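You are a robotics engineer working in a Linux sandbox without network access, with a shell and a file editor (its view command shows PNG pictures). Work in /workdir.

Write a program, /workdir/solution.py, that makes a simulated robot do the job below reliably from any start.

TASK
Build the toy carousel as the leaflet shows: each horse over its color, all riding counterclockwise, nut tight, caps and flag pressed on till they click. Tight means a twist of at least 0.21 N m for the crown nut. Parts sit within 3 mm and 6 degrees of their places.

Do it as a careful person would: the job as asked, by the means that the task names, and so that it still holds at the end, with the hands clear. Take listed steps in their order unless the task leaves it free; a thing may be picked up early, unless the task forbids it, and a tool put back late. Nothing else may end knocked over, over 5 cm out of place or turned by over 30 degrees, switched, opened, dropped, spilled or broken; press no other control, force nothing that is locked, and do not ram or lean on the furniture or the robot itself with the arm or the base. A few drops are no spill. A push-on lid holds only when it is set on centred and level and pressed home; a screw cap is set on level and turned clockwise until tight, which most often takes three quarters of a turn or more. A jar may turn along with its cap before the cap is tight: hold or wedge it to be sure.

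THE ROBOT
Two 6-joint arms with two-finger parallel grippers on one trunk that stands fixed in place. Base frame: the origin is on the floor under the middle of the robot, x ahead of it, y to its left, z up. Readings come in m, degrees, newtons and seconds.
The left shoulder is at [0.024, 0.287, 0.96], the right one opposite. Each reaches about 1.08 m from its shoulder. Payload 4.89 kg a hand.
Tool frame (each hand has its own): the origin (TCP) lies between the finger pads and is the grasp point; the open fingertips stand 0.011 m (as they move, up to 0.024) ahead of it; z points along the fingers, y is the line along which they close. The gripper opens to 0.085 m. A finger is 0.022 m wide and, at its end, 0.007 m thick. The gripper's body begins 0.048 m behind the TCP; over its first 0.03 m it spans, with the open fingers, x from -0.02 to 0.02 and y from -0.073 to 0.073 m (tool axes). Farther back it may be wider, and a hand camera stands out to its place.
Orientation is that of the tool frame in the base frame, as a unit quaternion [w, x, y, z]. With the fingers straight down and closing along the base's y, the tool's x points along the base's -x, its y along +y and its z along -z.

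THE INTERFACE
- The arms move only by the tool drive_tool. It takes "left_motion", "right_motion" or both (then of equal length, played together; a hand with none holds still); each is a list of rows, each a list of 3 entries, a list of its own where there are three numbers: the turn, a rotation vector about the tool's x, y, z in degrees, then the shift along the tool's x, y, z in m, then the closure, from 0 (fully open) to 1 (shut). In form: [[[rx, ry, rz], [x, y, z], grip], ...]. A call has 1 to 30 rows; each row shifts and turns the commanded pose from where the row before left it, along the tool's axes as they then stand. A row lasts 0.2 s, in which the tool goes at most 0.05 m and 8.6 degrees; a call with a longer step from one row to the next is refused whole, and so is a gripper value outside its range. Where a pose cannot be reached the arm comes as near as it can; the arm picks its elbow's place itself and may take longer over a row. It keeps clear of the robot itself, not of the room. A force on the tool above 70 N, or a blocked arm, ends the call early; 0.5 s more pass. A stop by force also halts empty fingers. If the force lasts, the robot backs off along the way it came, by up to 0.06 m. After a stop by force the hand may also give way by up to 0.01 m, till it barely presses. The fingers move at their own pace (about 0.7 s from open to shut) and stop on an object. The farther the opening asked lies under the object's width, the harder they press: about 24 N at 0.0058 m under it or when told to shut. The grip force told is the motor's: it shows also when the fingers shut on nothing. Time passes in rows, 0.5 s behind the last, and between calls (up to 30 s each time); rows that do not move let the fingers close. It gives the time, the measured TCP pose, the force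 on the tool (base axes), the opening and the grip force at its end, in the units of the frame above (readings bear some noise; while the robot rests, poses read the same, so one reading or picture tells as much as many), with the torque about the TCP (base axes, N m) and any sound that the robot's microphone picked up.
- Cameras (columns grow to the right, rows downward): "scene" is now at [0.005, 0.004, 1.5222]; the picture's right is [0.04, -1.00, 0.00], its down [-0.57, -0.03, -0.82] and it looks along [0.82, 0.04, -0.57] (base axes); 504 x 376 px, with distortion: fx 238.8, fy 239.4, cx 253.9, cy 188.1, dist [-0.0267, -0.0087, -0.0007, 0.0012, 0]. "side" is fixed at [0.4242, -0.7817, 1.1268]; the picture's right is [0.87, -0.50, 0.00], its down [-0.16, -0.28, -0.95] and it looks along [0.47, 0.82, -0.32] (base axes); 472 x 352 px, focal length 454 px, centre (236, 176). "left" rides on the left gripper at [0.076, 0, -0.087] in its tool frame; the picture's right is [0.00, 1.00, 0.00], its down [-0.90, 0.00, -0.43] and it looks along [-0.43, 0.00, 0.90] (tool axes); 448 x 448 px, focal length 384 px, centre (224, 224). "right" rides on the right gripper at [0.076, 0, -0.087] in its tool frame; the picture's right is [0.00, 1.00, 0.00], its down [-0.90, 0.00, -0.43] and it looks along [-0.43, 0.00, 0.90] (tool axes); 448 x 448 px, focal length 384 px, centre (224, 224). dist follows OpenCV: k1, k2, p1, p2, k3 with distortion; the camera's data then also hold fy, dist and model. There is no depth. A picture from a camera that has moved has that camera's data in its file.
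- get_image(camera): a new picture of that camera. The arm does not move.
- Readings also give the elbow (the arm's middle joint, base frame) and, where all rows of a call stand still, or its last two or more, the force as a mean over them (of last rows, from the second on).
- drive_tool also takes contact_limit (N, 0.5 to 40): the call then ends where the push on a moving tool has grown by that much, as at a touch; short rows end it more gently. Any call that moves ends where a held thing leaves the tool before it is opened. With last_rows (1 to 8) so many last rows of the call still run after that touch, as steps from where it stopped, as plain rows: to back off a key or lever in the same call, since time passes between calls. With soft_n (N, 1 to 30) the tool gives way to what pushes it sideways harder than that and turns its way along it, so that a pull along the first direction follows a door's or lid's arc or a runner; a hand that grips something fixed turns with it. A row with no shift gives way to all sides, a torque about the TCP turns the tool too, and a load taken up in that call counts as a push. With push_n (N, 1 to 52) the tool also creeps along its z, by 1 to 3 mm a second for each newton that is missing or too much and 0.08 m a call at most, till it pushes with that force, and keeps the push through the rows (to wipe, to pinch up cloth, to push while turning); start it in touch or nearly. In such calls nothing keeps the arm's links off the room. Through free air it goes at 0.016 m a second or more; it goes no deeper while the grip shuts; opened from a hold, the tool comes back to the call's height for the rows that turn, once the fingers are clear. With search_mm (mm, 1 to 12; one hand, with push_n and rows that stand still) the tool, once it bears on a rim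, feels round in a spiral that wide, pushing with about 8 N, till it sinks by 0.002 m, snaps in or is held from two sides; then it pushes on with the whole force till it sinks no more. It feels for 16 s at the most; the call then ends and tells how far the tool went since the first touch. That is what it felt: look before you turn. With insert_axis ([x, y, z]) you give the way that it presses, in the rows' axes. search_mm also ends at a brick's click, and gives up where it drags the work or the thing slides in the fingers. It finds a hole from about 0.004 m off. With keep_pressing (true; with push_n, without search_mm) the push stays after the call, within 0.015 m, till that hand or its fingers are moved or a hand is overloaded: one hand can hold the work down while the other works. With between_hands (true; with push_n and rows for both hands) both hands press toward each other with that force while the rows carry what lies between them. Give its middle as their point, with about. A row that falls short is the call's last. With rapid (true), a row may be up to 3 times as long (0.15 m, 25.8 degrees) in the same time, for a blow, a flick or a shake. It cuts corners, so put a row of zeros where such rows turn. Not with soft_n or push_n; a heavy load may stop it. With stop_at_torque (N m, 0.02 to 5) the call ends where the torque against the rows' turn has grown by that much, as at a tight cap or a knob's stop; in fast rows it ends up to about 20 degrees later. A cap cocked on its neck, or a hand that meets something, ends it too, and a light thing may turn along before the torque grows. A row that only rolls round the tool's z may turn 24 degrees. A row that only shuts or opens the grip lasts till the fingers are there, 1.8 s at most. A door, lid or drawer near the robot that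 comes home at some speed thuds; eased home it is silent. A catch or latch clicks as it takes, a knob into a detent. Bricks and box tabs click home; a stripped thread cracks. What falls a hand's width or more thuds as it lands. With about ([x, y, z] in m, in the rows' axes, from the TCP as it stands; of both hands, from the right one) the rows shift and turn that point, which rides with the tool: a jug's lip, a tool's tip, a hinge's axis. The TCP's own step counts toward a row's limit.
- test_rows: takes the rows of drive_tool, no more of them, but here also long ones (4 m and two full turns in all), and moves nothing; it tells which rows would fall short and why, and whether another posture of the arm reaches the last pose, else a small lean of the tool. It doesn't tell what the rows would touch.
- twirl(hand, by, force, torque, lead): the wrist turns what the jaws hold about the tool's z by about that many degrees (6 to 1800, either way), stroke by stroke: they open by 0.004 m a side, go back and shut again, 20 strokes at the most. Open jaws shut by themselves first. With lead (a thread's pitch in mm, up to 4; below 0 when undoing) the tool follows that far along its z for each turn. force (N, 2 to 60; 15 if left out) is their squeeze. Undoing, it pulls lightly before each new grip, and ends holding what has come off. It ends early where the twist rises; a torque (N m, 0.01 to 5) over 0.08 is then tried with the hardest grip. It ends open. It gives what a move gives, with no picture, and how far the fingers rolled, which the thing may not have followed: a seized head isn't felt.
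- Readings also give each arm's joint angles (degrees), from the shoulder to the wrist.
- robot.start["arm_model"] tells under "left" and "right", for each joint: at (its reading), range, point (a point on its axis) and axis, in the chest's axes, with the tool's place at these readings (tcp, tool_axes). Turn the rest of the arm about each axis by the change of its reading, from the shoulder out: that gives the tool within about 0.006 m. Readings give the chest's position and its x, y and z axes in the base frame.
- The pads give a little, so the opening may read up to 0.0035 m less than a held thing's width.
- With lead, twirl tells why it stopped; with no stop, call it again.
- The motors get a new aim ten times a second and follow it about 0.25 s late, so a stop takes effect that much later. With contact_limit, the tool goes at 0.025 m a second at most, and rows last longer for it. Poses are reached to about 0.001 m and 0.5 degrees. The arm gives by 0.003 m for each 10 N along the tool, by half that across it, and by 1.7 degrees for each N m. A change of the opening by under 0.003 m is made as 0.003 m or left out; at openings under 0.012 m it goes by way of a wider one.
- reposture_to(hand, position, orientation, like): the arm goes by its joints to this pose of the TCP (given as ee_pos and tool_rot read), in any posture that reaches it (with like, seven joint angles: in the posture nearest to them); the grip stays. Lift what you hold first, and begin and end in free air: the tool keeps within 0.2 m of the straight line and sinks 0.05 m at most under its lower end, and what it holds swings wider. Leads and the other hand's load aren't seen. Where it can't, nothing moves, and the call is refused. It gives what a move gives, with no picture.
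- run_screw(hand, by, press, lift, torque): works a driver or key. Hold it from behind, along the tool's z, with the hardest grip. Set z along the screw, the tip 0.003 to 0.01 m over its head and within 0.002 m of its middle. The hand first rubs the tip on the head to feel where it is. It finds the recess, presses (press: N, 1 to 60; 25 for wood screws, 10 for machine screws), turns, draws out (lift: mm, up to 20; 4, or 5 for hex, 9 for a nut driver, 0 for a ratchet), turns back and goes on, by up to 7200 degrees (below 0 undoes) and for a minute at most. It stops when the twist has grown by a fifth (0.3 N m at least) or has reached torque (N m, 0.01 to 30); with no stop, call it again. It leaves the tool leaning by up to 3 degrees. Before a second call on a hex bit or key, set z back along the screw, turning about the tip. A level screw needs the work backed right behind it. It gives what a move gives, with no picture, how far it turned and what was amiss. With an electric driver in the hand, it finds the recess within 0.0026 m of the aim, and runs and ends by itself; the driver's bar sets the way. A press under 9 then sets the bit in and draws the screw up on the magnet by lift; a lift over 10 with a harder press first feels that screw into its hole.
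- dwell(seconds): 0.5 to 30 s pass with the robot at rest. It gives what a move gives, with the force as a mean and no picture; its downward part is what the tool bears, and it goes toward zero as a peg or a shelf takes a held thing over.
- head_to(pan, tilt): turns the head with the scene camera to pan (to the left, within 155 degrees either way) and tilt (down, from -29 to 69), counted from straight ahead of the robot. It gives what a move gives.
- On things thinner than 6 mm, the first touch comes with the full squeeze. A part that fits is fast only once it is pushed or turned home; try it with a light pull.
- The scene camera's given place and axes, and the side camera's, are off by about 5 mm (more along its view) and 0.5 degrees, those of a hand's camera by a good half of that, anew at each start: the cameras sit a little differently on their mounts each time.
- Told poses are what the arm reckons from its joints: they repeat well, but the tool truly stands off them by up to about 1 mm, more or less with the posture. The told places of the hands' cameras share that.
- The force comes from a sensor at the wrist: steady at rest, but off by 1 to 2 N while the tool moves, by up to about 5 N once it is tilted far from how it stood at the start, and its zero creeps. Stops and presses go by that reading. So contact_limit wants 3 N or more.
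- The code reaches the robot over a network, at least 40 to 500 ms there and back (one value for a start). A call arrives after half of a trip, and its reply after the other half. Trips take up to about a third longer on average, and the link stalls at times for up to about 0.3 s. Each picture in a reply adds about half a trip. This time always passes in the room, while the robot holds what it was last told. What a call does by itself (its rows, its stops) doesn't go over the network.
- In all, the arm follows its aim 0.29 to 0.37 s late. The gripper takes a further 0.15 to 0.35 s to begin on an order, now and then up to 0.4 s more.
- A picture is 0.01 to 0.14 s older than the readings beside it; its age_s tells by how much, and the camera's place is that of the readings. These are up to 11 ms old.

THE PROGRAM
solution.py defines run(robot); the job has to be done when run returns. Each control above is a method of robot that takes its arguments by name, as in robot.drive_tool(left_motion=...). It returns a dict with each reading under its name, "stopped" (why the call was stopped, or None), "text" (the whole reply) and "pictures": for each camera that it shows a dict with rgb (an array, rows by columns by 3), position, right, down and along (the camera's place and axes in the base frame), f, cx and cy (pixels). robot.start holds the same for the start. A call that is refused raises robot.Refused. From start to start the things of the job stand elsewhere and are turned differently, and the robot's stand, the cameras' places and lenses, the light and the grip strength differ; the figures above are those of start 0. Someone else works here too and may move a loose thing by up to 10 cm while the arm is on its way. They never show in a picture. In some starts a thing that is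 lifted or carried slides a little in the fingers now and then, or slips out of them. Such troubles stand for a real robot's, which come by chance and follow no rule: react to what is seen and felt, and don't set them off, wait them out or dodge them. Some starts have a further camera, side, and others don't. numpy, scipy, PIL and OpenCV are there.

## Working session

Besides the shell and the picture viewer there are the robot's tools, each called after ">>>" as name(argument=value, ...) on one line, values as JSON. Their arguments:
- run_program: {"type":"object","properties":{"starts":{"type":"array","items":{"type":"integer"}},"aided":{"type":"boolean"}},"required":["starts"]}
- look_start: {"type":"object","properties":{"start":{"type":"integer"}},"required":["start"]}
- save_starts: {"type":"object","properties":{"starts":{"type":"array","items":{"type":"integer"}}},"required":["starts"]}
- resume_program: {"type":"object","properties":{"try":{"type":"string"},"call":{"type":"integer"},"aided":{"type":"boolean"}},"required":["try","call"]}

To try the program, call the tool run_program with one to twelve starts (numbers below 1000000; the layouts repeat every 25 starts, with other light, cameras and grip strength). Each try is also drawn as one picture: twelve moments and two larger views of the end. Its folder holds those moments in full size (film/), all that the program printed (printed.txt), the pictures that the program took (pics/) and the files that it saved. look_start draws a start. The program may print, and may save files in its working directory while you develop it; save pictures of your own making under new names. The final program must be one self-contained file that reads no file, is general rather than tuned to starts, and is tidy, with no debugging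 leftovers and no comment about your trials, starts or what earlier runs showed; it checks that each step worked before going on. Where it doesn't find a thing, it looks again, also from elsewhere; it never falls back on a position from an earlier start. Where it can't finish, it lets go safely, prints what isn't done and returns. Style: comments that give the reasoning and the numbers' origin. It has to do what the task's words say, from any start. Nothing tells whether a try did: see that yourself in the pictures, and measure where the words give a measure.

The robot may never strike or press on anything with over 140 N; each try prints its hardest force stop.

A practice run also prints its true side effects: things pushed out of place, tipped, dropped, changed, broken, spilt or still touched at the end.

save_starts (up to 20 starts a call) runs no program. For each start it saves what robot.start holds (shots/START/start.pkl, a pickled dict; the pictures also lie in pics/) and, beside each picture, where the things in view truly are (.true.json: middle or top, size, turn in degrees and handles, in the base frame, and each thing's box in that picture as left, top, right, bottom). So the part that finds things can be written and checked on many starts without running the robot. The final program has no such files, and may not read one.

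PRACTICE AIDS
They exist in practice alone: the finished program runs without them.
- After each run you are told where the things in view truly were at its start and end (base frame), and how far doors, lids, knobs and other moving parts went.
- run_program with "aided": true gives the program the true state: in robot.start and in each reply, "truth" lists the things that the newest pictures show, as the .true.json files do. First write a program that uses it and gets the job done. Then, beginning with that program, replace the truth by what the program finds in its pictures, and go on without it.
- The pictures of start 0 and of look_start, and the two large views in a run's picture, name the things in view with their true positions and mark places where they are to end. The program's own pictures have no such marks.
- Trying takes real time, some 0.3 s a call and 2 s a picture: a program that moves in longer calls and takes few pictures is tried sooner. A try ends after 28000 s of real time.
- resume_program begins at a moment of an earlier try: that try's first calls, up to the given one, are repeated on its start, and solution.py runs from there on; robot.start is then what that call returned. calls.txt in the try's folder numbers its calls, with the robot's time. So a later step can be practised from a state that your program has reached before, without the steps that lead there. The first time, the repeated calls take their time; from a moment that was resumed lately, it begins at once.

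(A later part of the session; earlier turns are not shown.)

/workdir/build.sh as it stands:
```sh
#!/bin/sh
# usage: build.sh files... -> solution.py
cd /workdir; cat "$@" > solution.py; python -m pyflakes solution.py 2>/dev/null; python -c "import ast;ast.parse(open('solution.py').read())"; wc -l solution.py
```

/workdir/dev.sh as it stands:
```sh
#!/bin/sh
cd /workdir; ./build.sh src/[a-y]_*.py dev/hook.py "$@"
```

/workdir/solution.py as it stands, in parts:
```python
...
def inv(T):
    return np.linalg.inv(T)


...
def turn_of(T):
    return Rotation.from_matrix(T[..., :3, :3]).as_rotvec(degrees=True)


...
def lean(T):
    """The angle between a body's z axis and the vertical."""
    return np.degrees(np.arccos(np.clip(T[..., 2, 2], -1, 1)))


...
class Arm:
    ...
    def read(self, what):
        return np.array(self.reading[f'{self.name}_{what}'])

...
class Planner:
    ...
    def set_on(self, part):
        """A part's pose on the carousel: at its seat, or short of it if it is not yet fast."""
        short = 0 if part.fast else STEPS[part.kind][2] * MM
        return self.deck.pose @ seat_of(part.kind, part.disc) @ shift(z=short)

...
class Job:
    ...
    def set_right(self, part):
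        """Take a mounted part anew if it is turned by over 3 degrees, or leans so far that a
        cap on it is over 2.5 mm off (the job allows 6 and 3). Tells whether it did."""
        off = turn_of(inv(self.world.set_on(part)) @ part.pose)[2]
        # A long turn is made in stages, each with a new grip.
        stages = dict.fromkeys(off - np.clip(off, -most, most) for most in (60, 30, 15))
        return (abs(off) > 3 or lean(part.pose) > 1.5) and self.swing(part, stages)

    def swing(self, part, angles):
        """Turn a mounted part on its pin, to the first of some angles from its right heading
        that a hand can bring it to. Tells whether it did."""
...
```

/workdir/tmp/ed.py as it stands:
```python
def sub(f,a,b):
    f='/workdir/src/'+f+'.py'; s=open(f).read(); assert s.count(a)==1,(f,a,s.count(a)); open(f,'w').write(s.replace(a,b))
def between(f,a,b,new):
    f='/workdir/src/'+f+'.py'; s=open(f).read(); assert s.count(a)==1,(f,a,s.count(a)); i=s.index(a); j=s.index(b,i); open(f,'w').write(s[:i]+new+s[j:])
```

```bash
cd /workdir; sed -n 1,300p src/d_sight.py
```

```text
# ---------------------------------------------------------------------------------------
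# Seeing: the hand cameras' pictures are compared with the parts' shapes.
# ---------------------------------------------------------------------------------------

# Colours are taken as logarithms of their ratio to the table's, which cancels a camera's
# cast. Each has: red less green, blue less green, the spread of that away from grey and
# across, and the least and most brightness. Shine and blur make a colour paler.
PALETTE = {
    'table': (0.00, 0.00, 0.030, 0.030, -1.0, 0.35),
    'white': (0.09, 0.05, 0.040, 0.045, -0.8, 0.60),
    'wood': (0.30, -0.27, 0.080, 0.045, -0.9, 0.30),
    'yellow': (0.30, -0.90, 0.270, 0.120, -1.6, 0.50),
    'red': (0.98, 0.04, 0.270, 0.110, -1.6, 0.35),
    'pink': (0.54, 0.32, 0.140, 0.070, -1.3, 0.50),
    'blue': (-0.35, 0.61, 0.220, 0.090, -1.6, 0.35),
    'green': (-0.62, -0.36, 0.230, 0.080, -1.6, 0.20),
    'dark': (0.22, -0.08, 0.220, 0.180, -4.0, -0.65),
}
GREY = np.array([0.08, 0.07])
SHOWS_AS = {'': ('table',), 'gold': ('yellow',), 'cream': ('white',), 'brown': ('dark',),
            'finger': ('dark',), 'stripes': ('red', 'white'), **{c: (c,) for c in PALETTE}}


def shows_as(colours):
    """For each of the kit's colours, a row that marks its entries of the palette."""
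    names, index = np.unique(colours, return_inverse=True)
    rows = [[c in SHOWS_AS[name] for c in PALETTE] for name in names]
    return np.array(rows, np.float32).reshape(-1, len(PALETTE))[index]


def nudged(T, step, pivot):
    """T turned by step[:3] (degrees) about the pivot, and shifted by step[3:] (mm)."""
    return pose(step[:3], pivot + step[3:] * MM) @ moved(T, -pivot)


def freedom(turn, place, axes=np.eye(3)):
    """How far a pose may be off: turns (degrees) and shifts (mm) along the given axes."""
    return np.kron(np.eye(2), axes) * np.r_[turn, place]


def solve(misses, x, scale, weight):
    """Gauss-Newton steps that make misses(x) (pixels) small. Those far over scale count
    little, and x is in units of its own uncertainty, so zero is its best prior guess."""
    for _ in range(4):
        miss = misses(x)
        slope = np.array([misses(x + step) - miss for step in np.eye(len(x)) * 1e-3]) / 1e-3
        trust = weight / (1 + (miss / scale) ** 2) / scale ** 2
        x = x - np.linalg.solve(slope * trust @ slope.T + np.eye(len(x)), slope * trust @ miss + x)
    return x


class Eye:
    """A hand's camera: where it is told to sit on the tool, how far it truly is off that,
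    and in which colour and at which height it shows the table."""

    def __init__(self):
        self.error, self.table_colour, self.table_height = shift(), None, None
        self.mount, self.count = np.zeros((4, 4)), 0

    def note(self, tool, camera):
        """The tool's readings are noisier than the camera's, so the mount is a mean."""
        self.count += 1
        self.mount += (inv(tool) @ camera - self.mount) / self.count
        self.mount[:3, :3] = Rotation.from_matrix(self.mount[:3, :3]).as_matrix()

    def learn_table(self, rgb):
        """In a picture from over the table, its hue is the commonest among the bright ones."""
        rgb = cv2.GaussianBlur(rgb, (0, 0), 1.5).reshape(-1, 3)
        rgb = rgb[rgb.max(1) > 70]
        hue = np.log((rgb[:, ::2] + 6) / (rgb[:, 1:2] + 6))
        counts, steps, _ = np.histogram2d(*hue.T, bins=100, range=[(-0.5, 0.5)] * 2)
        peak = np.unravel_index(cv2.GaussianBlur(counts, (0, 0), 1).argmax(), counts.shape)
        self.table_colour = rgb[norm(hue - steps[list(peak)] - 0.005) < 0.03].mean(0)


class View:
    """A picture from a hand's camera."""

    def __init__(self, picture, eye, opening):
        self.eye, self.rgb = eye, np.asarray(picture['rgb'], np.float32)
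        self.focal = picture['f']
        self.centre = np.array([picture['cx'], picture['cy']]) - 0.5   # to pixel middles
        self.size = np.array(self.rgb.shape[1::-1])
        axes = np.transpose([picture['right'], picture['down'], picture['along']])
        self.told = pose(Rotation.from_matrix(axes).as_rotvec(degrees=True), picture['position'])
        self.fingers = finger_shape(opening)

    @property
    def camera(self):
        return self.told @ self.eye.error

    @property
    def tool(self):
        return self.told @ inv(self.eye.mount)

    @cached_property
    def odds(self):
        """For each pixel, how likely it is to show each colour of the palette."""
        q = np.log((cv2.GaussianBlur(self.rgb, (0, 0), 0.7) + 6) / (self.eye.table_colour + 6))
        hue, light = q[..., ::2] - q[..., 1:2], q.max(-1)
        odds = []
        for u, v, along, across, least, most in PALETTE.values():
            way, off = unit((u, v) - GREY), hue - (u, v)
            miss = ((off @ way / along) ** 2 + (off @ (-way[1], way[0]) / across) ** 2
                    + ((light - np.clip(light, least, most)) / 0.08) ** 2)
            odds.append((1 + miss / 8) ** -5 / (along * across) ** 0.5)
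        odds = np.stack(odds, -1)
        return (odds / (odds.sum(-1, keepdims=True) + 1e-3)).astype(np.float32)

    def project(self, points, camera=None):
        camera = self.camera if camera is None else camera
        seen = (points - camera[:3, 3]) @ camera[:3, :3]
        return seen[..., :2] / np.maximum(seen[..., 2:], 1e-3) * self.focal + self.centre

    def rays(self, pixels):
        flat = (pixels - self.centre) / self.focal
        return unit(np.concatenate([flat, np.ones_like(flat[..., :1])], -1)) @ self.camera[:3, :3].T

    def on_level(self, pixels, height):
        """Where the pixels' rays come down to that height."""
        rays, start = self.rays(pixels), self.camera[:3, 3]
        return start + rays * (height - start[2]) / np.minimum(rays[..., 2:], -1e-3)

    def inside(self, pixels, margin=0):
        return ((pixels >= margin) & (pixels <= self.size - 1 - margin)).all(-1)

    def sample(self, image, pixels):
        """The image's values at pixels (n x m x 2)."""
        return np.stack([cv2.remap(np.ascontiguousarray(image[..., k]), pixels.astype(np.float32),
                                   None, cv2.INTER_LINEAR, borderMode=cv2.BORDER_REPLICATE)
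                         for k in range(image.shape[-1])], -1)

    def trace(self, pixels, bodies):
        found = trace(self.camera[:3, 3], self.rays(pixels.reshape(-1, 2)), bodies)
        return [values.reshape(pixels.shape[:-1]) for values in found]

    def shows(self, part):
        """Whether some of the part may be in the picture."""
        depth = (part.middle() - self.camera[:3, 3]) @ self.camera[:3, 2]
        return depth > 0.02 and self.inside(self.project(part.middle()),
                                            -part.shape.radius * self.focal / depth)


class Outline:
    """The edges of a shape at the pose T that should show in a view, and where each truly
    lies within reach (pixels) of there."""

    def __init__(self, view, shape, T, others, reach):
        self.view = view
        eye = put(inv(T), view.camera[None, :3, 3])[0]
        spacing = max(3.5 * norm(eye - shape.middle) / view.focal, shape.radius / 35)
        points, ways = map(np.vstack, zip(*[s.edges(eye, spacing) for s in shape.solids]))
        pixels = view.project(put(T, points))
        normals = unit(view.project(put(T, points + ways * 1e-4)) - pixels)[:, ::-1] * (1, -1)
        # An edge counts if it parts two colours, each 2.5 pixels wide, with nothing before it.
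        probes = pixels[:, None] + np.array([-2.5, -0.4, 0.4, 2.5])[:, None] * normals[:, None]
        own, depth = view.trace(probes, [(shape, T)])
        behind, beyond = view.trace(probes, [*others, (view.fingers, view.tool)])
        colour, distance = np.where(depth < beyond, own, behind), norm(points - eye)
        real = ((own[:, 1] != own[:, 2]) & (colour[:, 0] == colour[:, 1])
                & (colour[:, 2] == colour[:, 3]) & (depth[:, 1:3].min(1) > distance - 6 * MM))
        sides = shows_as(colour[:, 1]), shows_as(colour[:, 2])
        real &= (sides[0] * sides[1]).sum(1) == 0
        keep = real & (beyond.min(1) > distance - 3 * MM) & view.inside(pixels, 4)
        self.share = keep.sum() / max(real.sum(), 1)
        self.points, self.normals, self.expected = points[keep], normals[keep], pixels[keep]
        self.found, self.ground = self.expected, 0.0
        self.contrast = self.clear = np.zeros(keep.sum())
        if keep.any():
            self.measure([side[keep] for side in sides], depth[keep, 1:3] < np.inf, reach)

    def measure(self, sides, own, reach):
        """Along each normal, the place where the one colour gives way to the other; then,
        close by, the steepest change, which blur doesn't shift."""
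        steps = np.arange(-2 * int(reach + 4), 2 * int(reach + 4) + 1) / 2
        line = self.expected[:, None] + steps[:, None] * self.normals[:, None]
        odds, rgb = self.view.sample(self.view.odds, line), self.view.sample(self.view.rgb, line)
        # The part's own colour is sure; what lies behind it may be unknown.
        weights = (own + 0.4) / (own + 0.4).sum(1, keepdims=True)
        lead = np.einsum('nsc,nc->ns', odds, sides[0] * weights[:, :1] - sides[1] * weights[:, 1:])
        # A hole shows by being darker than its rim, also in the hand's deep shadow.
        lead += 0.6 * np.log(rgb.max(-1) + 6) * (sides[1] - sides[0])[:, -1:]
        drop = -gaussian_filter1d(lead, 3.0, axis=1, order=1, mode='nearest') * 3.0 * 2.507
        rows = np.arange(len(drop))
        at = np.argmax(drop * (abs(steps) <= reach) * (1 - 0.3 * abs(steps) / reach), axis=1)
        at = np.clip(at, 5, len(steps) - 6)
        change = unit(rgb[rows, at + 5] - rgb[rows, at - 5])
        slope = gaussian_filter1d(np.einsum('nsc,nc->ns', rgb, change), 1.6, axis=1, order=1)
        peak = np.argmax(slope * (abs(steps - steps[at][:, None]) <= 2), axis=1)
        peak = np.clip(peak, 1, len(steps) - 2)
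        a, b, c = (slope[rows, peak + k] for k in (-1, 0, 1))
        offset = steps[peak] + np.clip((a - c) / np.minimum(a - 2 * b + c, -1e-6), -1, 1) / 4
        self.found = self.expected + offset[:, None] * self.normals
        self.contrast = np.minimum(drop[rows, at], 1)
        self.clear = np.clip(self.contrast / 0.25 - 0.6, 0, 1)
        # How much of the table that should lie round the part is there.
        bare = np.r_[odds[sides[0][:, 0] > 0, 0, 0], odds[sides[1][:, 0] > 0, -1, 0]]
        self.ground = (bare.sum() + 2) / (len(bare) + 2)

    def misses(self, T, camera=None):
        pixels = self.view.project(put(T, self.points), camera)
        return ((pixels - self.found) * self.normals).sum(1)

    def weights(self):
        """Neighbouring edge points err alike: together they count as 25 at the most."""
        return self.clear * min(1, 25 / max(self.clear.sum(), 1))

    def support(self, T):
        """The share of the edges that lie where the pose T puts them, and a finer measure,
        of places and colours, to choose between poses by."""
        miss, count = self.misses(T), max(len(self.points), 12)
        return (np.clip(2.5 - abs(miss), 0, 1) @ self.clear / count,
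                1 / (1 + miss ** 2) @ self.contrast / count)


class Fit:
    """A shape's pose, drawn onto its edges in some views, from the guess T and within free."""

    def __init__(self, views, shape, T, others, free, reach=10, pivot=None):
        def misses(x):
            return np.concatenate([o.misses(nudged(T, free @ x, pivot)) for o in outlines])

        pivot = put(T, shape.heart[None])[0] if pivot is None else pivot
        x, self.pose = np.zeros(free.shape[1]), T
        for wide in [r for r in (24, 16, 10, 6, 4, 2.5, 2.5) if r <= reach]:
            outlines = [Outline(view, shape, self.pose, others, wide) for view in views]
            x = solve(misses, x, max(wide / 4, 0.5), np.hstack([o.weights() for o in outlines]))
            self.pose = nudged(T, free @ x, pivot)
        counts = [len(o.points) + 1e-6 for o in outlines]
        self.support, self.agreement, self.ground = np.average(
            [(*o.support(self.pose), o.ground) for o in outlines], axis=0, weights=counts)
        self.share, self.count = max(o.share for o in outlines), sum(counts)
        self.strain = norm(x)       # how far it went from the guess, in units of free


# The flag lies on its side, rolled till its pennant meets the table. The rest stand upright.
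FLAG_RESTS = [pitch(90) @ spin(roll) for roll in (80, -80, 130, -130, 180)]


def set_down(shape, T, place):
    """The shape, turned as T is, with its middle over place and its lowest point on it."""
    T = moved(T, -T[:3, 3])
    lowest = put(T, shape.corners)[:, 2].min()
    return moved(T, place - np.r_[put(T, shape.middle[None])[0, :2], lowest])


def has_heading(part, T):
    """Whether turning the part about the vertical makes a difference."""
    return part.kind == 'deck' or not part.shape.is_round or abs(T[2, 2]) < 0.99


def slack(part, T, place=4.0, height=0.0):
    """What is uncertain in the pose T of a part that lies still."""
    free = freedom((0, 0, 8 * has_heading(part, T)), (place, place, height))
    if part.kind == 'flag' and not is_upright(T):
        free[:3, 0] = 20 * T[:3, 2]                     # it rolls
    if part.kind == 'pole' and not is_upright(T):
        free[:3, 1] = 2.5 * np.cross(T[:3, 2], UP)      # it seesaws on its collar
    return free


def stray_blobs(view, part, others, level):
    """The middles of patches in the part's colour that nothing known accounts for and that
    are big enough, largest first."""
    own = shows_as([part.colour])[0]
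    mask = (view.odds @ own)[::2, ::2] > 0.55
    pixels = np.argwhere(mask)[:, ::-1] * 2.0
    for off in ((0, 0), (3, 3), (3, -3), (-3, 3), (-3, -3)):
        colour, _ = view.trace(pixels + off, [*others, (view.fingers, view.tool)])
        pixels = pixels[(colour != 'finger') & (shows_as(colour) @ own == 0)]
    mask = np.zeros(mask.shape, np.uint8)
    mask[tuple((pixels.T[::-1] / 2).astype(int))] = 1
    mask = cv2.morphologyEx(mask, cv2.MORPH_OPEN, np.ones((2, 2), np.uint8))
    _, _, stats, middles = cv2.connectedComponentsWithStats(mask)
    middles, area = middles[1:] * 2, stats[1:, 4] * 4
    size = part.shape.radius * view.focal / norm(view.on_level(middles, level) - view.camera[:3, 3])
    fits = (area > 0.04 * size ** 2) & (area < 6 * size ** 2) & (size > 7)
    return middles[fits][np.argsort(-area[fits])]


class Patch:
    """The piece of a view round a point, with how much each of a part's colours would explain
    there that isn't explained yet. The part's heart may be off the point by leeway."""

    def __init__(self, view, part, others, point, leeway):
        self.view, self.shape = view, part.shape
        self.middle, distance = view.project(point), norm(point - view.camera[:3, 3])
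        radius = 1.2 * part.shape.radius * view.focal / distance
        step = max(radius / 22, 1)
        reach = np.round(np.array([radius, radius + leeway * view.focal / distance]) / step) * step
        self.inner, self.wide = (grid(self.middle - r, self.middle + r, step) for r in reach)
        colour, depth = view.trace(self.wide, [*others, (view.fingers, view.tool)])
        odds = view.sample(view.odds, self.wide)
        known = (odds * shows_as(colour.ravel()).reshape(odds.shape)).sum(-1)
        seen = view.inside(self.wide) & (depth > distance - leeway)
        self.gains = {c: np.float32(seen * (odds @ shows_as([c])[0] - known))
                      for c in {'dark', *part.shape.colours}}
        # A bore keeps the part's hue, but is a good deal darker than the rest of it.
```

```bash
cd /workdir; cp -r src src_v8; cd tmp; cat > e.py <<'EOF'
from ed import *
sub('g_job','''        """Take a mounted part anew if it is turned by over 3 degrees, or leans so far that a
        cap on it is over 2.5 mm off (the job allows 6 and 3). Tells whether it did."""
        off = turn_of(inv(self.world.set_on(part)) @ part.pose)[2]
        # A long turn is made in stages, each with a new grip.
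        stages = dict.fromkeys(off - np.clip(off, -most, most) for most in (60, 30, 15))
        return (abs(off) > 3 or lean(part.pose) > 1.5) and self.swing(part, stages)
''','''        """Take a mounted part anew if it is turned by over 3 degrees, or leans so far that a
        cap on it is 2 mm off (the job allows 6 and 3). Tells whether it did."""
        off = turn_of(inv(self.world.set_on(part)) @ part.pose)[2]
        # A long turn is made in stages, each with a new grip.
        stages = dict.fromkeys(off - np.clip(off, -most, most) for most in (60, 30, 15))
        # Pressing its cap on may have left a horse about to tip, so each is rocked back once more.
        is_due = part.kind == 'horse' and part.nudges == 0
        return (is_due or abs(off) > 3 or lean(part.pose) > 1) and self.swing(part, stages)
''')
EOF
python e.py; cd ..; ./dev.sh; python -c "import ast;ast.parse(open('solution.py').read())"
```

```text
2478 solution.py
```

>>> run_program(starts=[122,123,124,125,126,127,128,129,130,131,132,133], aided=true)

```text
start 122: the program ran to its end; ended at 1341 s after 530 calls; force stops 0; side effects: none; picture: runs/031_start122/film.png
truly, at the start (base frame, m): carousel deck middle [0.837, 0.077, 0.843], turned -86.0 degrees; center column middle [0.657, 0.413, 0.792], turned 50.0 degrees; horse pole middle [0.953, -0.074, 0.799], turned 174.0 degrees; carousel horse middle [0.698, -0.113, 0.772], turned -61.0 degrees; horse pole middle [0.948, -0.122, 0.799], turned 174.0 degrees; carousel horse middle [0.802, -0.107, 0.772], turned -113.0 degrees; horse pole middle [0.943, -0.17, 0.799], turned 174.0 degrees; carousel horse middle [0.777, -0.279, 0.772], turned 106.0 degrees; horse pole middle [0.938, -0.217, 0.799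], turned 174.0 degrees; carousel horse middle [0.824, -0.3, 0.772], turned -90.0 degrees; horse pole middle [0.932, -0.265, 0.799], turned 174.0 degrees; carousel horse middle [0.866, -0.107, 0.772], turned 82.0 degrees; striped canopy middle [0.828, 0.445, 0.768], turned 95.0 degrees; pole cap middle [0.701, -0.233, 0.748], turned -122.0 degrees; pole cap middle [0.876, -0.352, 0.748], turned 21.0 degrees; pole cap middle [0.856, -0.234, 0.748], turned -12.0 degrees
truly, at the end (base frame, m): carousel deck middle [0.837, 0.077, 0.843], turned -86.0 degrees; center column middle [0.836, 0.077, 0.822], turned 28.0 degrees; carousel horse middle [0.765, 0.072, 0.816], turned -87.0 degrees; horse pole middle [0.765, 0.072, 0.804], turned -147.0 degrees; carousel horse middle [0.82, 0.007, 0.816], turned -14.0 degrees; carousel horse middle [0.899, 0.039, 0.816], turned 58.0 degrees; horse pole middle [0.82, 0.007, 0.804], turned -172.0 degrees; carousel horse middle [0.809, 0.144, 0.817], turned -158.0 degrees; striped canopy middle [0.837, 0.077, 0.892], turned 74.0 degrees; crown nut middle [0.837, 0.077, 0.926], turned 66.0 degrees; carousel flag middle [0.837, 0.069, 0.958], turned -86.0 degrees

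start 123: the program ran to its end; ended at 1371 s after 526 calls; force stops 0; side effects: none; picture: runs/031_start123/film.png
truly, at the start (base frame, m): carousel deck middle [0.861, -0.117, 0.843], turned 8.0 degrees; center column middle [0.632, -0.188, 0.792], turned -174.0 degrees; horse pole middle [0.953, -0.292, 0.799], turned -154.0 degrees; carousel horse middle [0.692, -0.343, 0.772], turned -59.0 degrees; horse pole middle [0.974, -0.335, 0.799], turned -154.0 degrees; carousel horse middle [0.862, -0.294, 0.772], turned -103.0 degrees; horse pole middle [0.995, -0.378, 0.799], turned -154.0 degrees; carousel horse middle [0.787, -0.337, 0.772], turned 87.0 degrees; horse pole middle [1.017, -0.421, 0.799], turned -154.0 degrees; carousel horse middle [0.845, -0.51, 0.772], turned -95.0 degrees; horse pole middle [1.038, -0.465, 0.799], turned -154.0 degrees; carousel horse middle [0.794, -0.449, 0.772], turned 94.0 degrees; striped canopy middle [0.854, 0.244, 0.768], turned 114.0 degrees; pole cap middle [0.704, -0.225, 0.748], turned -77.0 degrees; pole cap middle [0.72, -0.467, 0.748], turned -5.0 degrees; pole cap middle [0.709, -0.089, 0.748], turned -170.0 degrees
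truly, at the end (base frame, m): carousel deck middle [0.861, -0.117, 0.843], turned 7.0 degrees; center column middle [0.86, -0.117, 0.822], turned -180.0 degrees; carousel horse middle [0.871, -0.188, 0.816], turned 7.0 degrees; carousel horse middle [0.931, -0.13, 0.816], turned 79.0 degrees; horse pole middle [0.871, -0.189, 0.804], turned -133.0 degrees; horse pole middle [0.811, -0.065, 0.804], turned -137.0 degrees; carousel horse middle [0.81, -0.065, 0.816], turned -137.0 degrees; horse pole middle [0.796, -0.149, 0.804], turned -136.0 degrees; carousel horse middle [0.796, -0.149, 0.816], turned -64.0 degrees; striped canopy middle [0.861, -0.118, 0.892], turned 71.0 degrees; crown nut middle [0.861, -0.117, 0.926], turned -115.0 degrees; carousel flag middle [0.869, -0.116, 0.958], turned 8.0 degrees
Trouble: the pink horse has to be taken in another way

start 124: the program ran to its end; ended at 1565 s after 573 calls; force stops 0; side effects: none; picture: runs/031_start124/film.png
truly, at the start (base frame, m): carousel deck middle [0.812, 0.1, 0.843], turned -90.0 degrees; center column middle [0.648, -0.039, 0.792], turned -166.0 degrees; horse pole middle [0.92, -0.102, 0.799], turned 179.0 degrees; carousel horse middle [0.765, -0.103, 0.772], turned -87.0 degrees; horse pole middle [0.919, -0.15, 0.799], turned 179.0 degrees; carousel horse middle [0.843, -0.081, 0.772], turned -83.0 degrees; horse pole middle [0.918, -0.198, 0.799], turned 179.0 degrees; carousel horse middle [0.728, -0.182, 0.772], turned 89.0 degrees; horse pole middle [0.918, -0.246, 0.799], turned 179.0 degrees; carousel horse middle [0.802, -0.317, 0.772], turned -94.0 degrees; horse pole middle [0.917, -0.294, 0.799], turned 179.0 degrees; carousel horse middle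 [0.83, -0.203, 0.772], turned 97.0 degrees; striped canopy middle [0.803, 0.349, 0.768], turned 92.0 degrees; pole cap middle [0.803, -0.04, 0.748], turned -143.0 degrees; pole cap middle [0.672, 0.058, 0.748], turned 81.0 degrees; pole cap middle [0.762, -0.266, 0.748], turned 25.0 degrees
truly, at the end (base frame, m): carousel deck middle [0.812, 0.1, 0.843], turned -90.0 degrees; center column middle [0.812, 0.099, 0.822], turned -137.0 degrees; carousel horse middle [0.741, 0.099, 0.816], turned -90.0 degrees; horse pole middle [0.74, 0.099, 0.804], turned -135.0 degrees; carousel horse middle [0.79, 0.03, 0.816], turned -17.0 degrees; horse pole middle [0.79, 0.031, 0.804], turned -158.0 degrees; carousel horse middle [0.87, 0.058, 0.816], turned 55.0 degrees; carousel horse middle [0.87, 0.142, 0.816], turned 127.0 degrees; carousel horse middle [0.79, 0.168, 0.816], turned -161.0 degrees; striped canopy middle [0.812, 0.099, 0.892], turned 73.0 degrees; crown nut middle [0.812, 0.1, 0.926], turned -42.0 degrees; carousel flag middle [0.812, 0.091, 0.958], turned -91.0 degrees

start 125: the program ran to its end; ended at 1341 s after 527 calls; force stops 0; side effects: none; picture: runs/031_start125/film.png
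truly, at the start (base frame, m): carousel deck middle [0.801, 0.078, 0.843], turned -92.0 degrees; center column middle [0.646, 0.474, 0.792], turned -134.0 degrees; horse pole middle [0.914, -0.098, 0.799], turned -175.0 degrees; carousel horse middle [0.68, -0.13, 0.772], turned -66.0 degrees; horse pole middle [0.918, -0.146, 0.799], turned -175.0 degrees; carousel horse middle [0.732, -0.097, 0.772], turned -91.0 degrees; horse pole middle [0.922, -0.194, 0.799], turned -175.0 degrees; carousel horse middle [0.636, -0.227, 0.772], turned 95.0 degrees; horse pole middle [0.926, -0.241, 0.799], turned -175.0 degrees; carousel horse middle [0.806, -0.315, 0.772], turned -94.0 degrees; horse pole middle [0.93, -0.289, 0.799], turned -175.0 degrees; carousel horse middle [0.851, -0.123, 0.772], turned 117.0 degrees; striped canopy middle [0.877, 0.377, 0.768], turned 86.0 degrees; pole cap middle [0.733, -0.265, 0.748], turned -81.0 degrees; pole cap middle [1.055, -0.149, 0.748], turned 108.0 degrees; pole cap middle [0.746, -0.224, 0.748], turned -113.0 degrees
truly, at the end (base frame, m): carousel deck middle [0.77, 0.14, 0.843], turned -91.0 degrees; carousel horse middle [0.699, 0.141, 0.816], turned -91.0 degrees; carousel horse middle [0.747, 0.072, 0.816], turned -19.0 degrees; carousel horse middle [0.749, 0.208, 0.816], turned -163.0 degrees; striped canopy middle [0.771, 0.14, 0.892], turned 65.0 degrees; crown nut middle [0.77, 0.14, 0.926], turned 74.0 degrees; carousel flag middle [0.77, 0.131, 0.958], turned -91.0 degrees

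start 126: the program ran to its end; ended at 1245 s after 520 calls; force stops 0; side effects: none; picture: runs/031_start126/film.png
truly, at the start (base frame, m): carousel deck middle [0.785, 0.063, 0.843], turned 97.0 degrees; center column middle [0.626, 0.147, 0.792], turned 76.0 degrees; horse pole middle [0.938, -0.179, 0.799], turned 170.0 degrees; carousel horse middle [0.703, -0.122, 0.772], turned -104.0 degrees; horse pole middle [0.93, -0.226, 0.799], turned 170.0 degrees; carousel horse middle [0.949, -0.082, 0.772], turned -89.0 degrees; horse pole middle [0.921, -0.273, 0.799], turned 170.0 degrees; carousel horse middle [0.759, -0.214, 0.772], turned 67.0 degrees; horse pole middle [0.913, -0.32, 0.799], turned 170.0 degrees; carousel horse middle [0.841, -0.35, 0.772], turned -75.0 degrees; horse pole middle [0.905, -0.368, 0.799], turned 170.0 degrees; carousel horse middle [0.854, -0.205, 0.772], turned 86.0 degrees; striped canopy middle [0.858, 0.371, 0.768], turned -88.0 degrees; pole cap middle [0.998, -0.191, 0.748], turned -93.0 degrees; pole cap middle [0.751, -0.107, 0.748], turned 102.0 degrees; pole cap middle [0.807, -0.28, 0.748], turned 58.0 degrees
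truly, at the end (base frame, m): carousel deck middle [0.783, 0.062, 0.843], turned 97.0 degrees; center column middle [0.783, 0.063, 0.822], turned 77.0 degrees; carousel horse middle [0.854, 0.072, 0.816], turned 97.0 degrees; horse pole middle [0.731, 0.013, 0.804], turned -178.0 degrees; carousel horse middle [0.72, 0.097, 0.816], turned -119.0 degrees; horse pole middle [0.814, -0.003, 0.804], turned 174.0 degrees; carousel horse middle [0.731, 0.013, 0.816], turned -47.0 degrees; carousel horse middle [0.814, -0.002, 0.816], turned 25.0 degrees; striped canopy middle [0.783, 0.062, 0.892], turned -110.0 degrees; pole cap middle [0.731, 0.013, 0.857], turned -97.0 degrees; crown nut middle [0.783, 0.062, 0.926], turned -58.0 degrees; carousel flag middle [0.782, 0.071, 0.958], turned 96.0 degrees

start 127: the program ran to its end; ended at 1412 s after 515 calls; force stops 0; side effects: none; picture: runs/031_start127/film.png
truly, at the start (base frame, m): carousel deck middle [0.848, 0.044, 0.843], turned 0.0 degrees; center column middle [0.651, 0.036, 0.792], turned 39.0 degrees; horse pole middle [0.928, -0.14, 0.799], turned 179.0 degrees; carousel horse middle [0.704, -0.144, 0.772], turned -106.0 degrees; horse pole middle [0.927, -0.188, 0.799], turned 179.0 degrees; carousel horse middle [0.808, -0.132, 0.772], turned -96.0 degrees; horse pole middle [0.926, -0.236, 0.799], turned 179.0 degrees; carousel horse middle [0.738, -0.263, 0.772], turned 76.0 degrees; horse pole middle [0.925, -0.284, 0.799], turned 179.0 degrees; carousel horse middle [0.803, -0.35, 0.772], turned -81.0 degrees; horse pole middle [0.924, -0.332, 0.799], turned 179.0 degrees; carousel horse middle [0.864, -0.293, 0.772], turned 69.0 degrees; striped canopy middle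 [0.827, 0.373, 0.768], turned 115.0 degrees; pole cap middle [0.652, -0.055, 0.748], turned -124.0 degrees; pole cap middle [0.636, -0.338, 0.748], turned -84.0 degrees; pole cap middle [0.989, -0.095, 0.748], turned 178.0 degrees
truly, at the end (base frame, m): carousel deck middle [0.847, 0.044, 0.843], turned 0.0 degrees; center column middle [0.846, 0.045, 0.822], turned 34.0 degrees; carousel horse middle [0.847, -0.027, 0.816], turned 0.0 degrees; horse pole middle [0.778, 0.022, 0.804], turned -151.0 degrees; horse pole middle [0.847, -0.027, 0.804], turned -151.0 degrees; carousel horse middle [0.804, 0.102, 0.816], turned -143.0 degrees; carousel horse middle [0.778, 0.022, 0.816], turned -72.0 degrees; striped canopy middle [0.846, 0.045, 0.892], turned 85.0 degrees; crown nut middle [0.847, 0.044, 0.926], turned 25.0 degrees; carousel flag middle [0.855, 0.044, 0.958], turned 0.0 degrees

start 128: the program ran to its end; ended at 1259 s after 538 calls; force stops 0; side effects: none; picture: runs/031_start128/film.png
truly, at the start (base frame, m): carousel deck middle [0.807, 0.089, 0.843], turned -76.0 degrees; center column middle [0.693, 0.315, 0.792], turned -60.0 degrees; horse pole middle [0.937, -0.101, 0.799], turned 168.0 degrees; carousel horse middle [0.633, -0.065, 0.772], turned -65.0 degrees; horse pole middle [0.927, -0.148, 0.799], turned 168.0 degrees; carousel horse middle [0.745, -0.098, 0.772], turned -62.0 degrees; horse pole middle [0.916, -0.195, 0.799], turned 168.0 degrees; carousel horse middle [0.778, -0.188, 0.772], turned 130.0 degrees; horse pole middle [0.906, -0.241, 0.799], turned 168.0 degrees; carousel horse middle [0.823, -0.304, 0.772], turned -101.0 degrees; horse pole middle [0.896, -0.288, 0.799], turned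 168.0 degrees; carousel horse middle [0.838, -0.201, 0.772], turned 93.0 degrees; striped canopy middle [0.856, 0.355, 0.768], turned -175.0 degrees; pole cap middle [0.596, 0.014, 0.748], turned -162.0 degrees; pole cap middle [0.665, -0.281, 0.748], turned 1.0 degrees; pole cap middle [0.604, 0.075, 0.748], turned 20.0 degrees
truly, at the end (base frame, m): carousel deck middle [0.75, 0.088, 0.843], turned -76.0 degrees; center column middle [0.749, 0.089, 0.822], turned -70.0 degrees; horse pole middle [0.68, 0.071, 0.804], turned -154.0 degrees; carousel horse middle [0.679, 0.071, 0.816], turned -76.0 degrees; carousel horse middle [0.745, 0.016, 0.816], turned -4.0 degrees; horse pole middle [0.745, 0.017, 0.804], turned -174.0 degrees; carousel horse middle [0.817, 0.061, 0.816], turned 68.0 degrees; horse pole middle [0.817, 0.062, 0.804], turned -161.0 degrees; carousel horse middle [0.711, 0.149, 0.816], turned -149.0 degrees; striped canopy middle [0.749, 0.088, 0.892], turned 169.0 degrees; pole cap middle [0.745, 0.017, 0.857], turned 36.0 degrees; crown nut middle [0.75, 0.088, 0.926], turned 48.0 degrees; carousel flag middle [0.751, 0.08, 0.958], turned -78.0 degrees

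start 129: the program ran to its end; ended at 1563 s after 589 calls; force stops 0; side effects: none; picture: runs/031_start129/film.png
truly, at the start (base frame, m): carousel deck middle [0.843, -0.028, 0.843], turned -110.0 degrees; center column middle [0.672, 0.182, 0.792], turned -110.0 degrees; horse pole middle [0.892, -0.226, 0.799], turned -178.0 degrees; carousel horse middle [0.759, -0.3, 0.772], turned -110.0 degrees; horse pole middle [0.894, -0.273, 0.799], turned -178.0 degrees; carousel horse middle [0.82, -0.234, 0.772], turned -60.0 degrees; horse pole middle [0.895, -0.321, 0.799], turned -178.0 degrees; carousel horse middle [0.683, -0.303, 0.772], turned 132.0 degrees; horse pole middle [0.897, -0.369, 0.799], turned -178.0 degrees; carousel horse middle [0.814, -0.479, 0.772], turned -82.0 degrees; horse pole middle [0.899, -0.417, 0.799], turned -178.0 degrees; carousel horse middle [0.957, -0.25, 0.772], turned 78.0 degrees; striped canopy middle [0.852, 0.266, 0.768], turned 158.0 degrees; pole cap middle [0.743, -0.391, 0.748], turned -71.0 degrees; pole cap middle [0.674, -0.384, 0.748], turned 112.0 degrees; pole cap middle [0.68, -0.204, 0.748], turned 75.0 degrees
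truly, at the end (base frame, m): carousel deck middle [0.843, -0.028, 0.843], turned -110.0 degrees; center column middle [0.843, -0.029, 0.822], turned -110.0 degrees; carousel horse middle [0.775, -0.004, 0.816], turned -110.0 degrees; horse pole middle [0.884, -0.087, 0.804], turned -175.0 degrees; carousel horse middle [0.799, -0.085, 0.816], turned -38.0 degrees; carousel horse middle [0.884, -0.087, 0.816], turned 34.0 degrees; horse pole middle [0.799, -0.085, 0.804], turned -170.0 degrees; carousel horse middle [0.911, -0.008, 0.816], turned 106.0 degrees; horse pole middle [0.775, -0.004, 0.804], turned -155.0 degrees; carousel horse middle [0.844, 0.044, 0.816], turned 179.0 degrees; striped canopy middle [0.843, -0.028, 0.892], turned 132.0 degrees; crown nut middle [0.843, -0.028, 0.926], turned -164.0 degrees; carousel flag middle [0.84, -0.036, 0.958], turned -109.0 degrees
Trouble: the flag has to be taken in another way

start 130: the program ran to its end; ended at 1332 s after 521 calls; force stops 0; side effects: none; picture: runs/031_start130/film.png
truly, at the start (base frame, m): carousel deck middle [0.824, -0.011, 0.843], turned 4.0 degrees; center column middle [0.645, 0.341, 0.792], turned 3.0 degrees; horse pole middle [0.957, -0.212, 0.799], turned -179.0 degrees; carousel horse middle [0.789, -0.235, 0.772], turned -109.0 degrees; horse pole middle [0.957, -0.26, 0.799], turned -179.0 degrees; carousel horse middle [0.905, -0.214, 0.772], turned -97.0 degrees; horse pole middle [0.958, -0.308, 0.799], turned -179.0 degrees; carousel horse middle [0.693, -0.231, 0.772], turned 112.0 degrees; horse pole middle [0.959, -0.356, 0.799], turned -179.0 degrees; carousel horse middle [0.722, -0.357, 0.772], turned -58.0 degrees; horse pole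 middle [0.96, -0.404, 0.799], turned -179.0 degrees; carousel horse middle [0.826, -0.342, 0.772], turned 74.0 degrees; striped canopy middle [0.835, 0.32, 0.768], turned -3.0 degrees; pole cap middle [0.67, -0.447, 0.748], turned -132.0 degrees; pole cap middle [0.677, -0.109, 0.748], turned 85.0 degrees; pole cap middle [0.65, -0.348, 0.748], turned -110.0 degrees
truly, at the end (base frame, m): carousel deck middle [0.824, -0.011, 0.843], turned 4.0 degrees; center column middle [0.824, -0.011, 0.822], turned -25.0 degrees; carousel horse middle [0.829, -0.082, 0.816], turned 3.0 degrees; carousel horse middle [0.894, -0.028, 0.816], turned 76.0 degrees; horse pole middle [0.829, -0.083, 0.804], turned -145.0 degrees; carousel horse middle [0.862, 0.05, 0.816], turned 148.0 degrees; carousel horse middle [0.778, 0.044, 0.816], turned -140.0 degrees; horse pole middle [0.757, -0.038, 0.804], turned -149.0 degrees; carousel horse middle [0.756, -0.038, 0.816], turned -67.0 degrees; striped canopy middle [0.824, -0.011, 0.892], turned -27.0 degrees; pole cap middle [0.757, -0.038, 0.857], turned -140.0 degrees; pole cap middle [0.829, -0.083, 0.857], turned -49.0 degrees; crown nut middle [0.824, -0.011, 0.926], turned 153.0 degrees; carousel flag middle [0.832, -0.011, 0.958], turned 2.0 degrees
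Trouble: the green horse has to be taken in another way

start 131: the program ran to its end; ended at 1222 s after 525 calls; force stops 0; side effects: none; picture: runs/031_start131/film.png
truly, at the start (base frame, m): carousel deck middle [0.834, -0.021, 0.843], turned -86.0 degrees; center column middle [0.665, 0.029, 0.792], turned -111.0 degrees; horse pole middle [0.911, -0.211, 0.799], turned 175.0 degrees; carousel horse middle [0.759, -0.239, 0.772], turned -125.0 degrees; horse pole middle [0.906, -0.258, 0.799], turned 175.0 degrees; carousel horse middle [0.835, -0.208, 0.772], turned -85.0 degrees; horse pole middle [0.902, -0.306, 0.799], turned 175.0 degrees; carousel horse middle [0.629, -0.267, 0.772], turned 95.0 degrees; horse pole middle [0.897, -0.354, 0.799], turned 175.0 degrees; carousel horse middle [0.817, -0.419, 0.772], turned -116.0 degrees; horse pole middle [0.893, -0.402, 0.799], turned 175.0 degrees; carousel horse middle [0.831, -0.324, 0.772], turned 97.0 degrees; striped canopy middle [0.848, 0.259, 0.768], turned -97.0 degrees; pole cap middle [0.685, -0.345, 0.748], turned 129.0 degrees; pole cap middle [0.625, -0.181, 0.748], turned -87.0 degrees; pole cap middle [1.102, -0.221, 0.748], turned -130.0 degrees
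truly, at the end (base frame, m): carousel deck middle [0.833, -0.021, 0.843], turned -86.0 degrees; center column middle [0.832, -0.021, 0.822], turned -116.0 degrees; horse pole middle [0.761, -0.027, 0.804], turned -167.0 degrees; carousel horse middle [0.76, -0.027, 0.816], turned -86.0 degrees; carousel horse middle [0.815, -0.091, 0.816], turned -14.0 degrees; horse pole middle [0.815, -0.091, 0.804], turned -164.0 degrees; carousel horse middle [0.894, -0.06, 0.816], turned 58.0 degrees; carousel horse middle [0.887, 0.025, 0.816], turned 130.0 degrees; horse pole middle [0.894, -0.059, 0.804], turned -172.0 degrees; carousel horse middle [0.805, 0.045, 0.816], turned -158.0 degrees; striped canopy middle [0.832, -0.022, 0.892], turned -131.0 degrees; pole cap middle [0.815, -0.091, 0.857], turned -64.0 degrees; crown nut middle [0.833, -0.021, 0.926], turned -69.0 degrees; carousel flag middle [0.833, -0.03, 0.958], turned -87.0 degrees

start 132: the program ran to its end; ended at 1362 s after 540 calls; force stops 0; side effects: none; picture: runs/031_start132/film.png
truly, at the start (base frame, m): carousel deck middle [0.85, 0.014, 0.843], turned -78.0 degrees; center column middle [0.716, 0.188, 0.792], turned 111.0 degrees; horse pole middle [0.91, -0.206, 0.799], turned -150.0 degrees; carousel horse middle [0.705, -0.255, 0.772], turned -95.0 degrees; horse pole middle [0.934, -0.248, 0.799], turned -150.0 degrees; carousel horse middle [0.821, -0.197, 0.772], turned -64.0 degrees; horse pole middle [0.957, -0.29, 0.799], turned -150.0 degrees; carousel horse middle [0.761, -0.398, 0.772], turned 126.0 degrees; horse pole middle [0.981, -0.331, 0.799], turned -150.0 degrees; carousel horse middle [0.853, -0.416, 0.772], turned -85.0 degrees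; horse pole middle [1.005, -0.373, 0.799], turned -150.0 degrees; carousel horse middle [0.77, -0.273, 0.772], turned 88.0 degrees; striped canopy middle [0.791, 0.359, 0.768], turned 166.0 degrees; pole cap middle [0.637, -0.345, 0.748], turned 79.0 degrees; pole cap middle [0.689, -0.185, 0.748], turned -67.0 degrees; pole cap middle [0.962, -0.439, 0.748], turned 41.0 degrees
truly, at the end (base frame, m): carousel deck middle [0.838, 0.023, 0.843], turned -79.0 degrees; center column middle [0.838, 0.024, 0.822], turned 107.0 degrees; horse pole middle [0.904, -0.007, 0.804], turned -144.0 degrees; carousel horse middle [0.768, 0.009, 0.816], turned -80.0 degrees; carousel horse middle [0.83, -0.048, 0.816], turned -7.0 degrees; horse pole middle [0.83, -0.048, 0.804], turned -138.0 degrees; carousel horse middle [0.904, -0.007, 0.816], turned 65.0 degrees; carousel horse middle [0.887, 0.077, 0.816], turned 136.0 degrees; horse pole middle [0.768, 0.009, 0.804], turned -128.0 degrees; carousel horse middle [0.803, 0.086, 0.816], turned -151.0 degrees; striped canopy middle [0.838, 0.023, 0.892], turned 141.0 degrees; pole cap middle [0.83, -0.048, 0.857], turned -12.0 degrees; crown nut middle [0.838, 0.023, 0.926], turned 117.0 degrees; carousel flag middle [0.84, 0.015, 0.958], turned -79.0 degrees

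start 133: the program ran to its end; ended at 1204 s after 516 calls; force stops 0; side effects: none; picture: runs/031_start133/film.png
truly, at the start (base frame, m): carousel deck middle [0.815, 0.079, 0.843], turned 84.0 degrees; center column middle [0.629, 0.143, 0.792], turned 96.0 degrees; horse pole middle [0.895, -0.137, 0.799], turned -178.0 degrees; carousel horse middle [0.638, -0.101, 0.772], turned -113.0 degrees; horse pole middle [0.896, -0.185, 0.799], turned -178.0 degrees; carousel horse middle [0.777, -0.136, 0.772], turned -68.0 degrees; horse pole middle [0.898, -0.233, 0.799], turned -178.0 degrees; carousel horse middle [0.656, -0.254, 0.772], turned 66.0 degrees; horse pole middle [0.899, -0.281, 0.799], turned -178.0 degrees; carousel horse middle [0.729, -0.285, 0.772], turned -80.0 degrees; horse pole middle [0.901, -0.329, 0.799], turned -178.0 degrees; carousel horse middle [0.833, -0.248, 0.772], turned 111.0 degrees; striped canopy middle [0.871, 0.355, 0.768], turned 168.0 degrees; pole cap middle [0.606, -0.357, 0.748], turned 18.0 degrees; pole cap middle [0.932, -0.089, 0.748], turned -163.0 degrees; pole cap middle [0.713, -0.187, 0.748], turned -90.0 degrees
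truly, at the end (base frame, m): carousel deck middle [0.813, 0.079, 0.843], turned 84.0 degrees; center column middle [0.812, 0.079, 0.822], turned 90.0 degrees; horse pole middle [0.751, 0.043, 0.804], turned -169.0 degrees; carousel horse middle [0.885, 0.072, 0.816], turned 83.0 degrees; carousel horse middle [0.842, 0.146, 0.816], turned 155.0 degrees; horse pole middle [0.828, 0.009, 0.804], turned -137.0 degrees; carousel horse middle [0.759, 0.128, 0.816], turned -132.0 degrees; carousel horse middle [0.751, 0.043, 0.816], turned -60.0 degrees; carousel horse middle [0.828, 0.009, 0.816], turned 12.0 degrees; striped canopy middle [0.812, 0.079, 0.892], turned 152.0 degrees; pole cap middle [0.751, 0.043, 0.857], turned 18.0 degrees; crown nut middle [0.813, 0.079, 0.926], turned 52.0 degrees; carousel flag middle [0.814, 0.088, 0.958], turned 84.0 degrees
```

```bash
cd /workdir/tmp; OMP_NUM_THREADS=1 python chk.py 031; OMP_NUM_THREADS=1 python lean.py 031 | awk '$5>=1 || $6!=1 || NF>14 || /^\[/'; grep -c SWING ../runs/031_*/dev.txt; grep -h "SWING.*False" ../runs/031_*/dev.txt
```

```text
031_start122 BAD cap:4/5 col 1/-1/t0 | pol 1/-0/t1 | hor 1/-1/t1 y-1 | cap 1/-0/t0 | can 0/0/t0 | nut 0/0/t0 | fla 1/0/t0 y0 
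031_start123 BAD cap:4/5 col 1/-1/t0 | pol 2/-0/t0 | hor 2/-1/t0 y1 | cap 2/-0/t0 | can 1/0/t0 | nut 0/0/t0 | fla 0/0/t0 y1 ['Trouble: the pink horse has to be taken in another way']
031_start124 ok  col 1/-1/t0 | pol 1/-0/t0 | hor 1/-1/t0 y1 | cap 1/-0/t0 | can 1/0/t0 | nut 0/0/t0 | fla 1/0/t0 y-1 
031_start125 BAD cap:4/5 col 0/-1/t0 | pol 1/-0/t0 | hor 1/-1/t0 y0 | cap 1/-0/t0 | can 1/0/t0 | nut 0/0/t0 | fla 1/0/t0 y0 
031_start126 BAD cap:3/5 col 1/-1/t0 | pol 1/-0/t0 | hor 1/-1/t0 y0 | cap 1/-0/t0 | can 0/0/t0 | nut 0/0/t0 | fla 1/0/t0 y-1 
031_start127 ok  col 1/-1/t0 | pol 1/-0/t1 | hor 1/-1/t1 y1 | cap 2/-0/t1 | can 1/0/t0 | nut 0/0/t0 | fla 0/0/t0 y0 
031_start128 BAD cap:3/5 col 1/-1/t0 | pol 1/-0/t0 | hor 2/-1/t0 y-1 | cap 1/-0/t0 | can 1/0/t0 | nut 0/0/t0 | fla 1/0/t0 y-2 
031_start129 BAD cap:3/5 col 1/-1/t0 | pol 2/-0/t0 | hor 1/-1/t0 y1 | cap 2/-0/t0 | can 0/0/t0 | nut 0/0/t0 | fla 0/0/t0 y1 ['Trouble: the flag has to be taken in another way']
031_start130 BAD cap:3/5 col 0/-1/t0 | pol 0/-0/t0 | hor 1/-1/t0 y-1 | cap 0/-0/t0 | can 0/0/t0 | nut 0/0/t0 | fla 1/0/t0 y-2 ['Trouble: the green horse has to be taken in another way']
031_start131 BAD cap:4/5 col 1/-1/t0 | pol 1/-0/t0 | hor 1/-1/t0 y0 | cap 1/-0/t0 | can 1/0/t0 | nut 0/0/t0 | fla 1/0/t0 y-1 
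031_start132 BAD cap:3/5 nut:0/1 flag:0/1 col 1/-1/t0 | pol 1/-0/t0 | hor 1/-1/t0 y-1 | cap 1/-0/t0 | can 0/0/t0 
031_start133 BAD cap:4/5 col 1/-1/t0 | pol 1/-0/t0 | hor 1/-1/t0 y-1 | cap 1/-0/t0 | can 1/0/t0 | nut 0/0/t0 | fla 1/0/t0 y0 
031_start122 white 0 0 1 1 [ 0.4 -0.6] None
031_start127 yellow 1 0 1 1 [ 0.8 -1.2] [ 1.3 -1.2]
[((True, 0, 0, 0), 48), ((True, 0, 0, 1), 1), ((True, 0, 1, 0), 1), ((True, 1, 0, 0), 5), ((True, 1, 0, 1), 1), ((True, 3, 0, 0), 4)]
../runs/031_start122/dev.txt:5
../runs/031_start123/dev.txt:5
../runs/031_start124/dev.txt:5
../runs/031_start125/dev.txt:5
../runs/031_start126/dev.txt:5
../runs/031_start127/dev.txt:5
../runs/031_start128/dev.txt:5
../runs/031_start129/dev.txt:5
../runs/031_start130/dev.txt:5
../runs/031_start131/dev.txt:5
../runs/031_start132/dev.txt:5
../runs/031_start133/dev.txt:5
```

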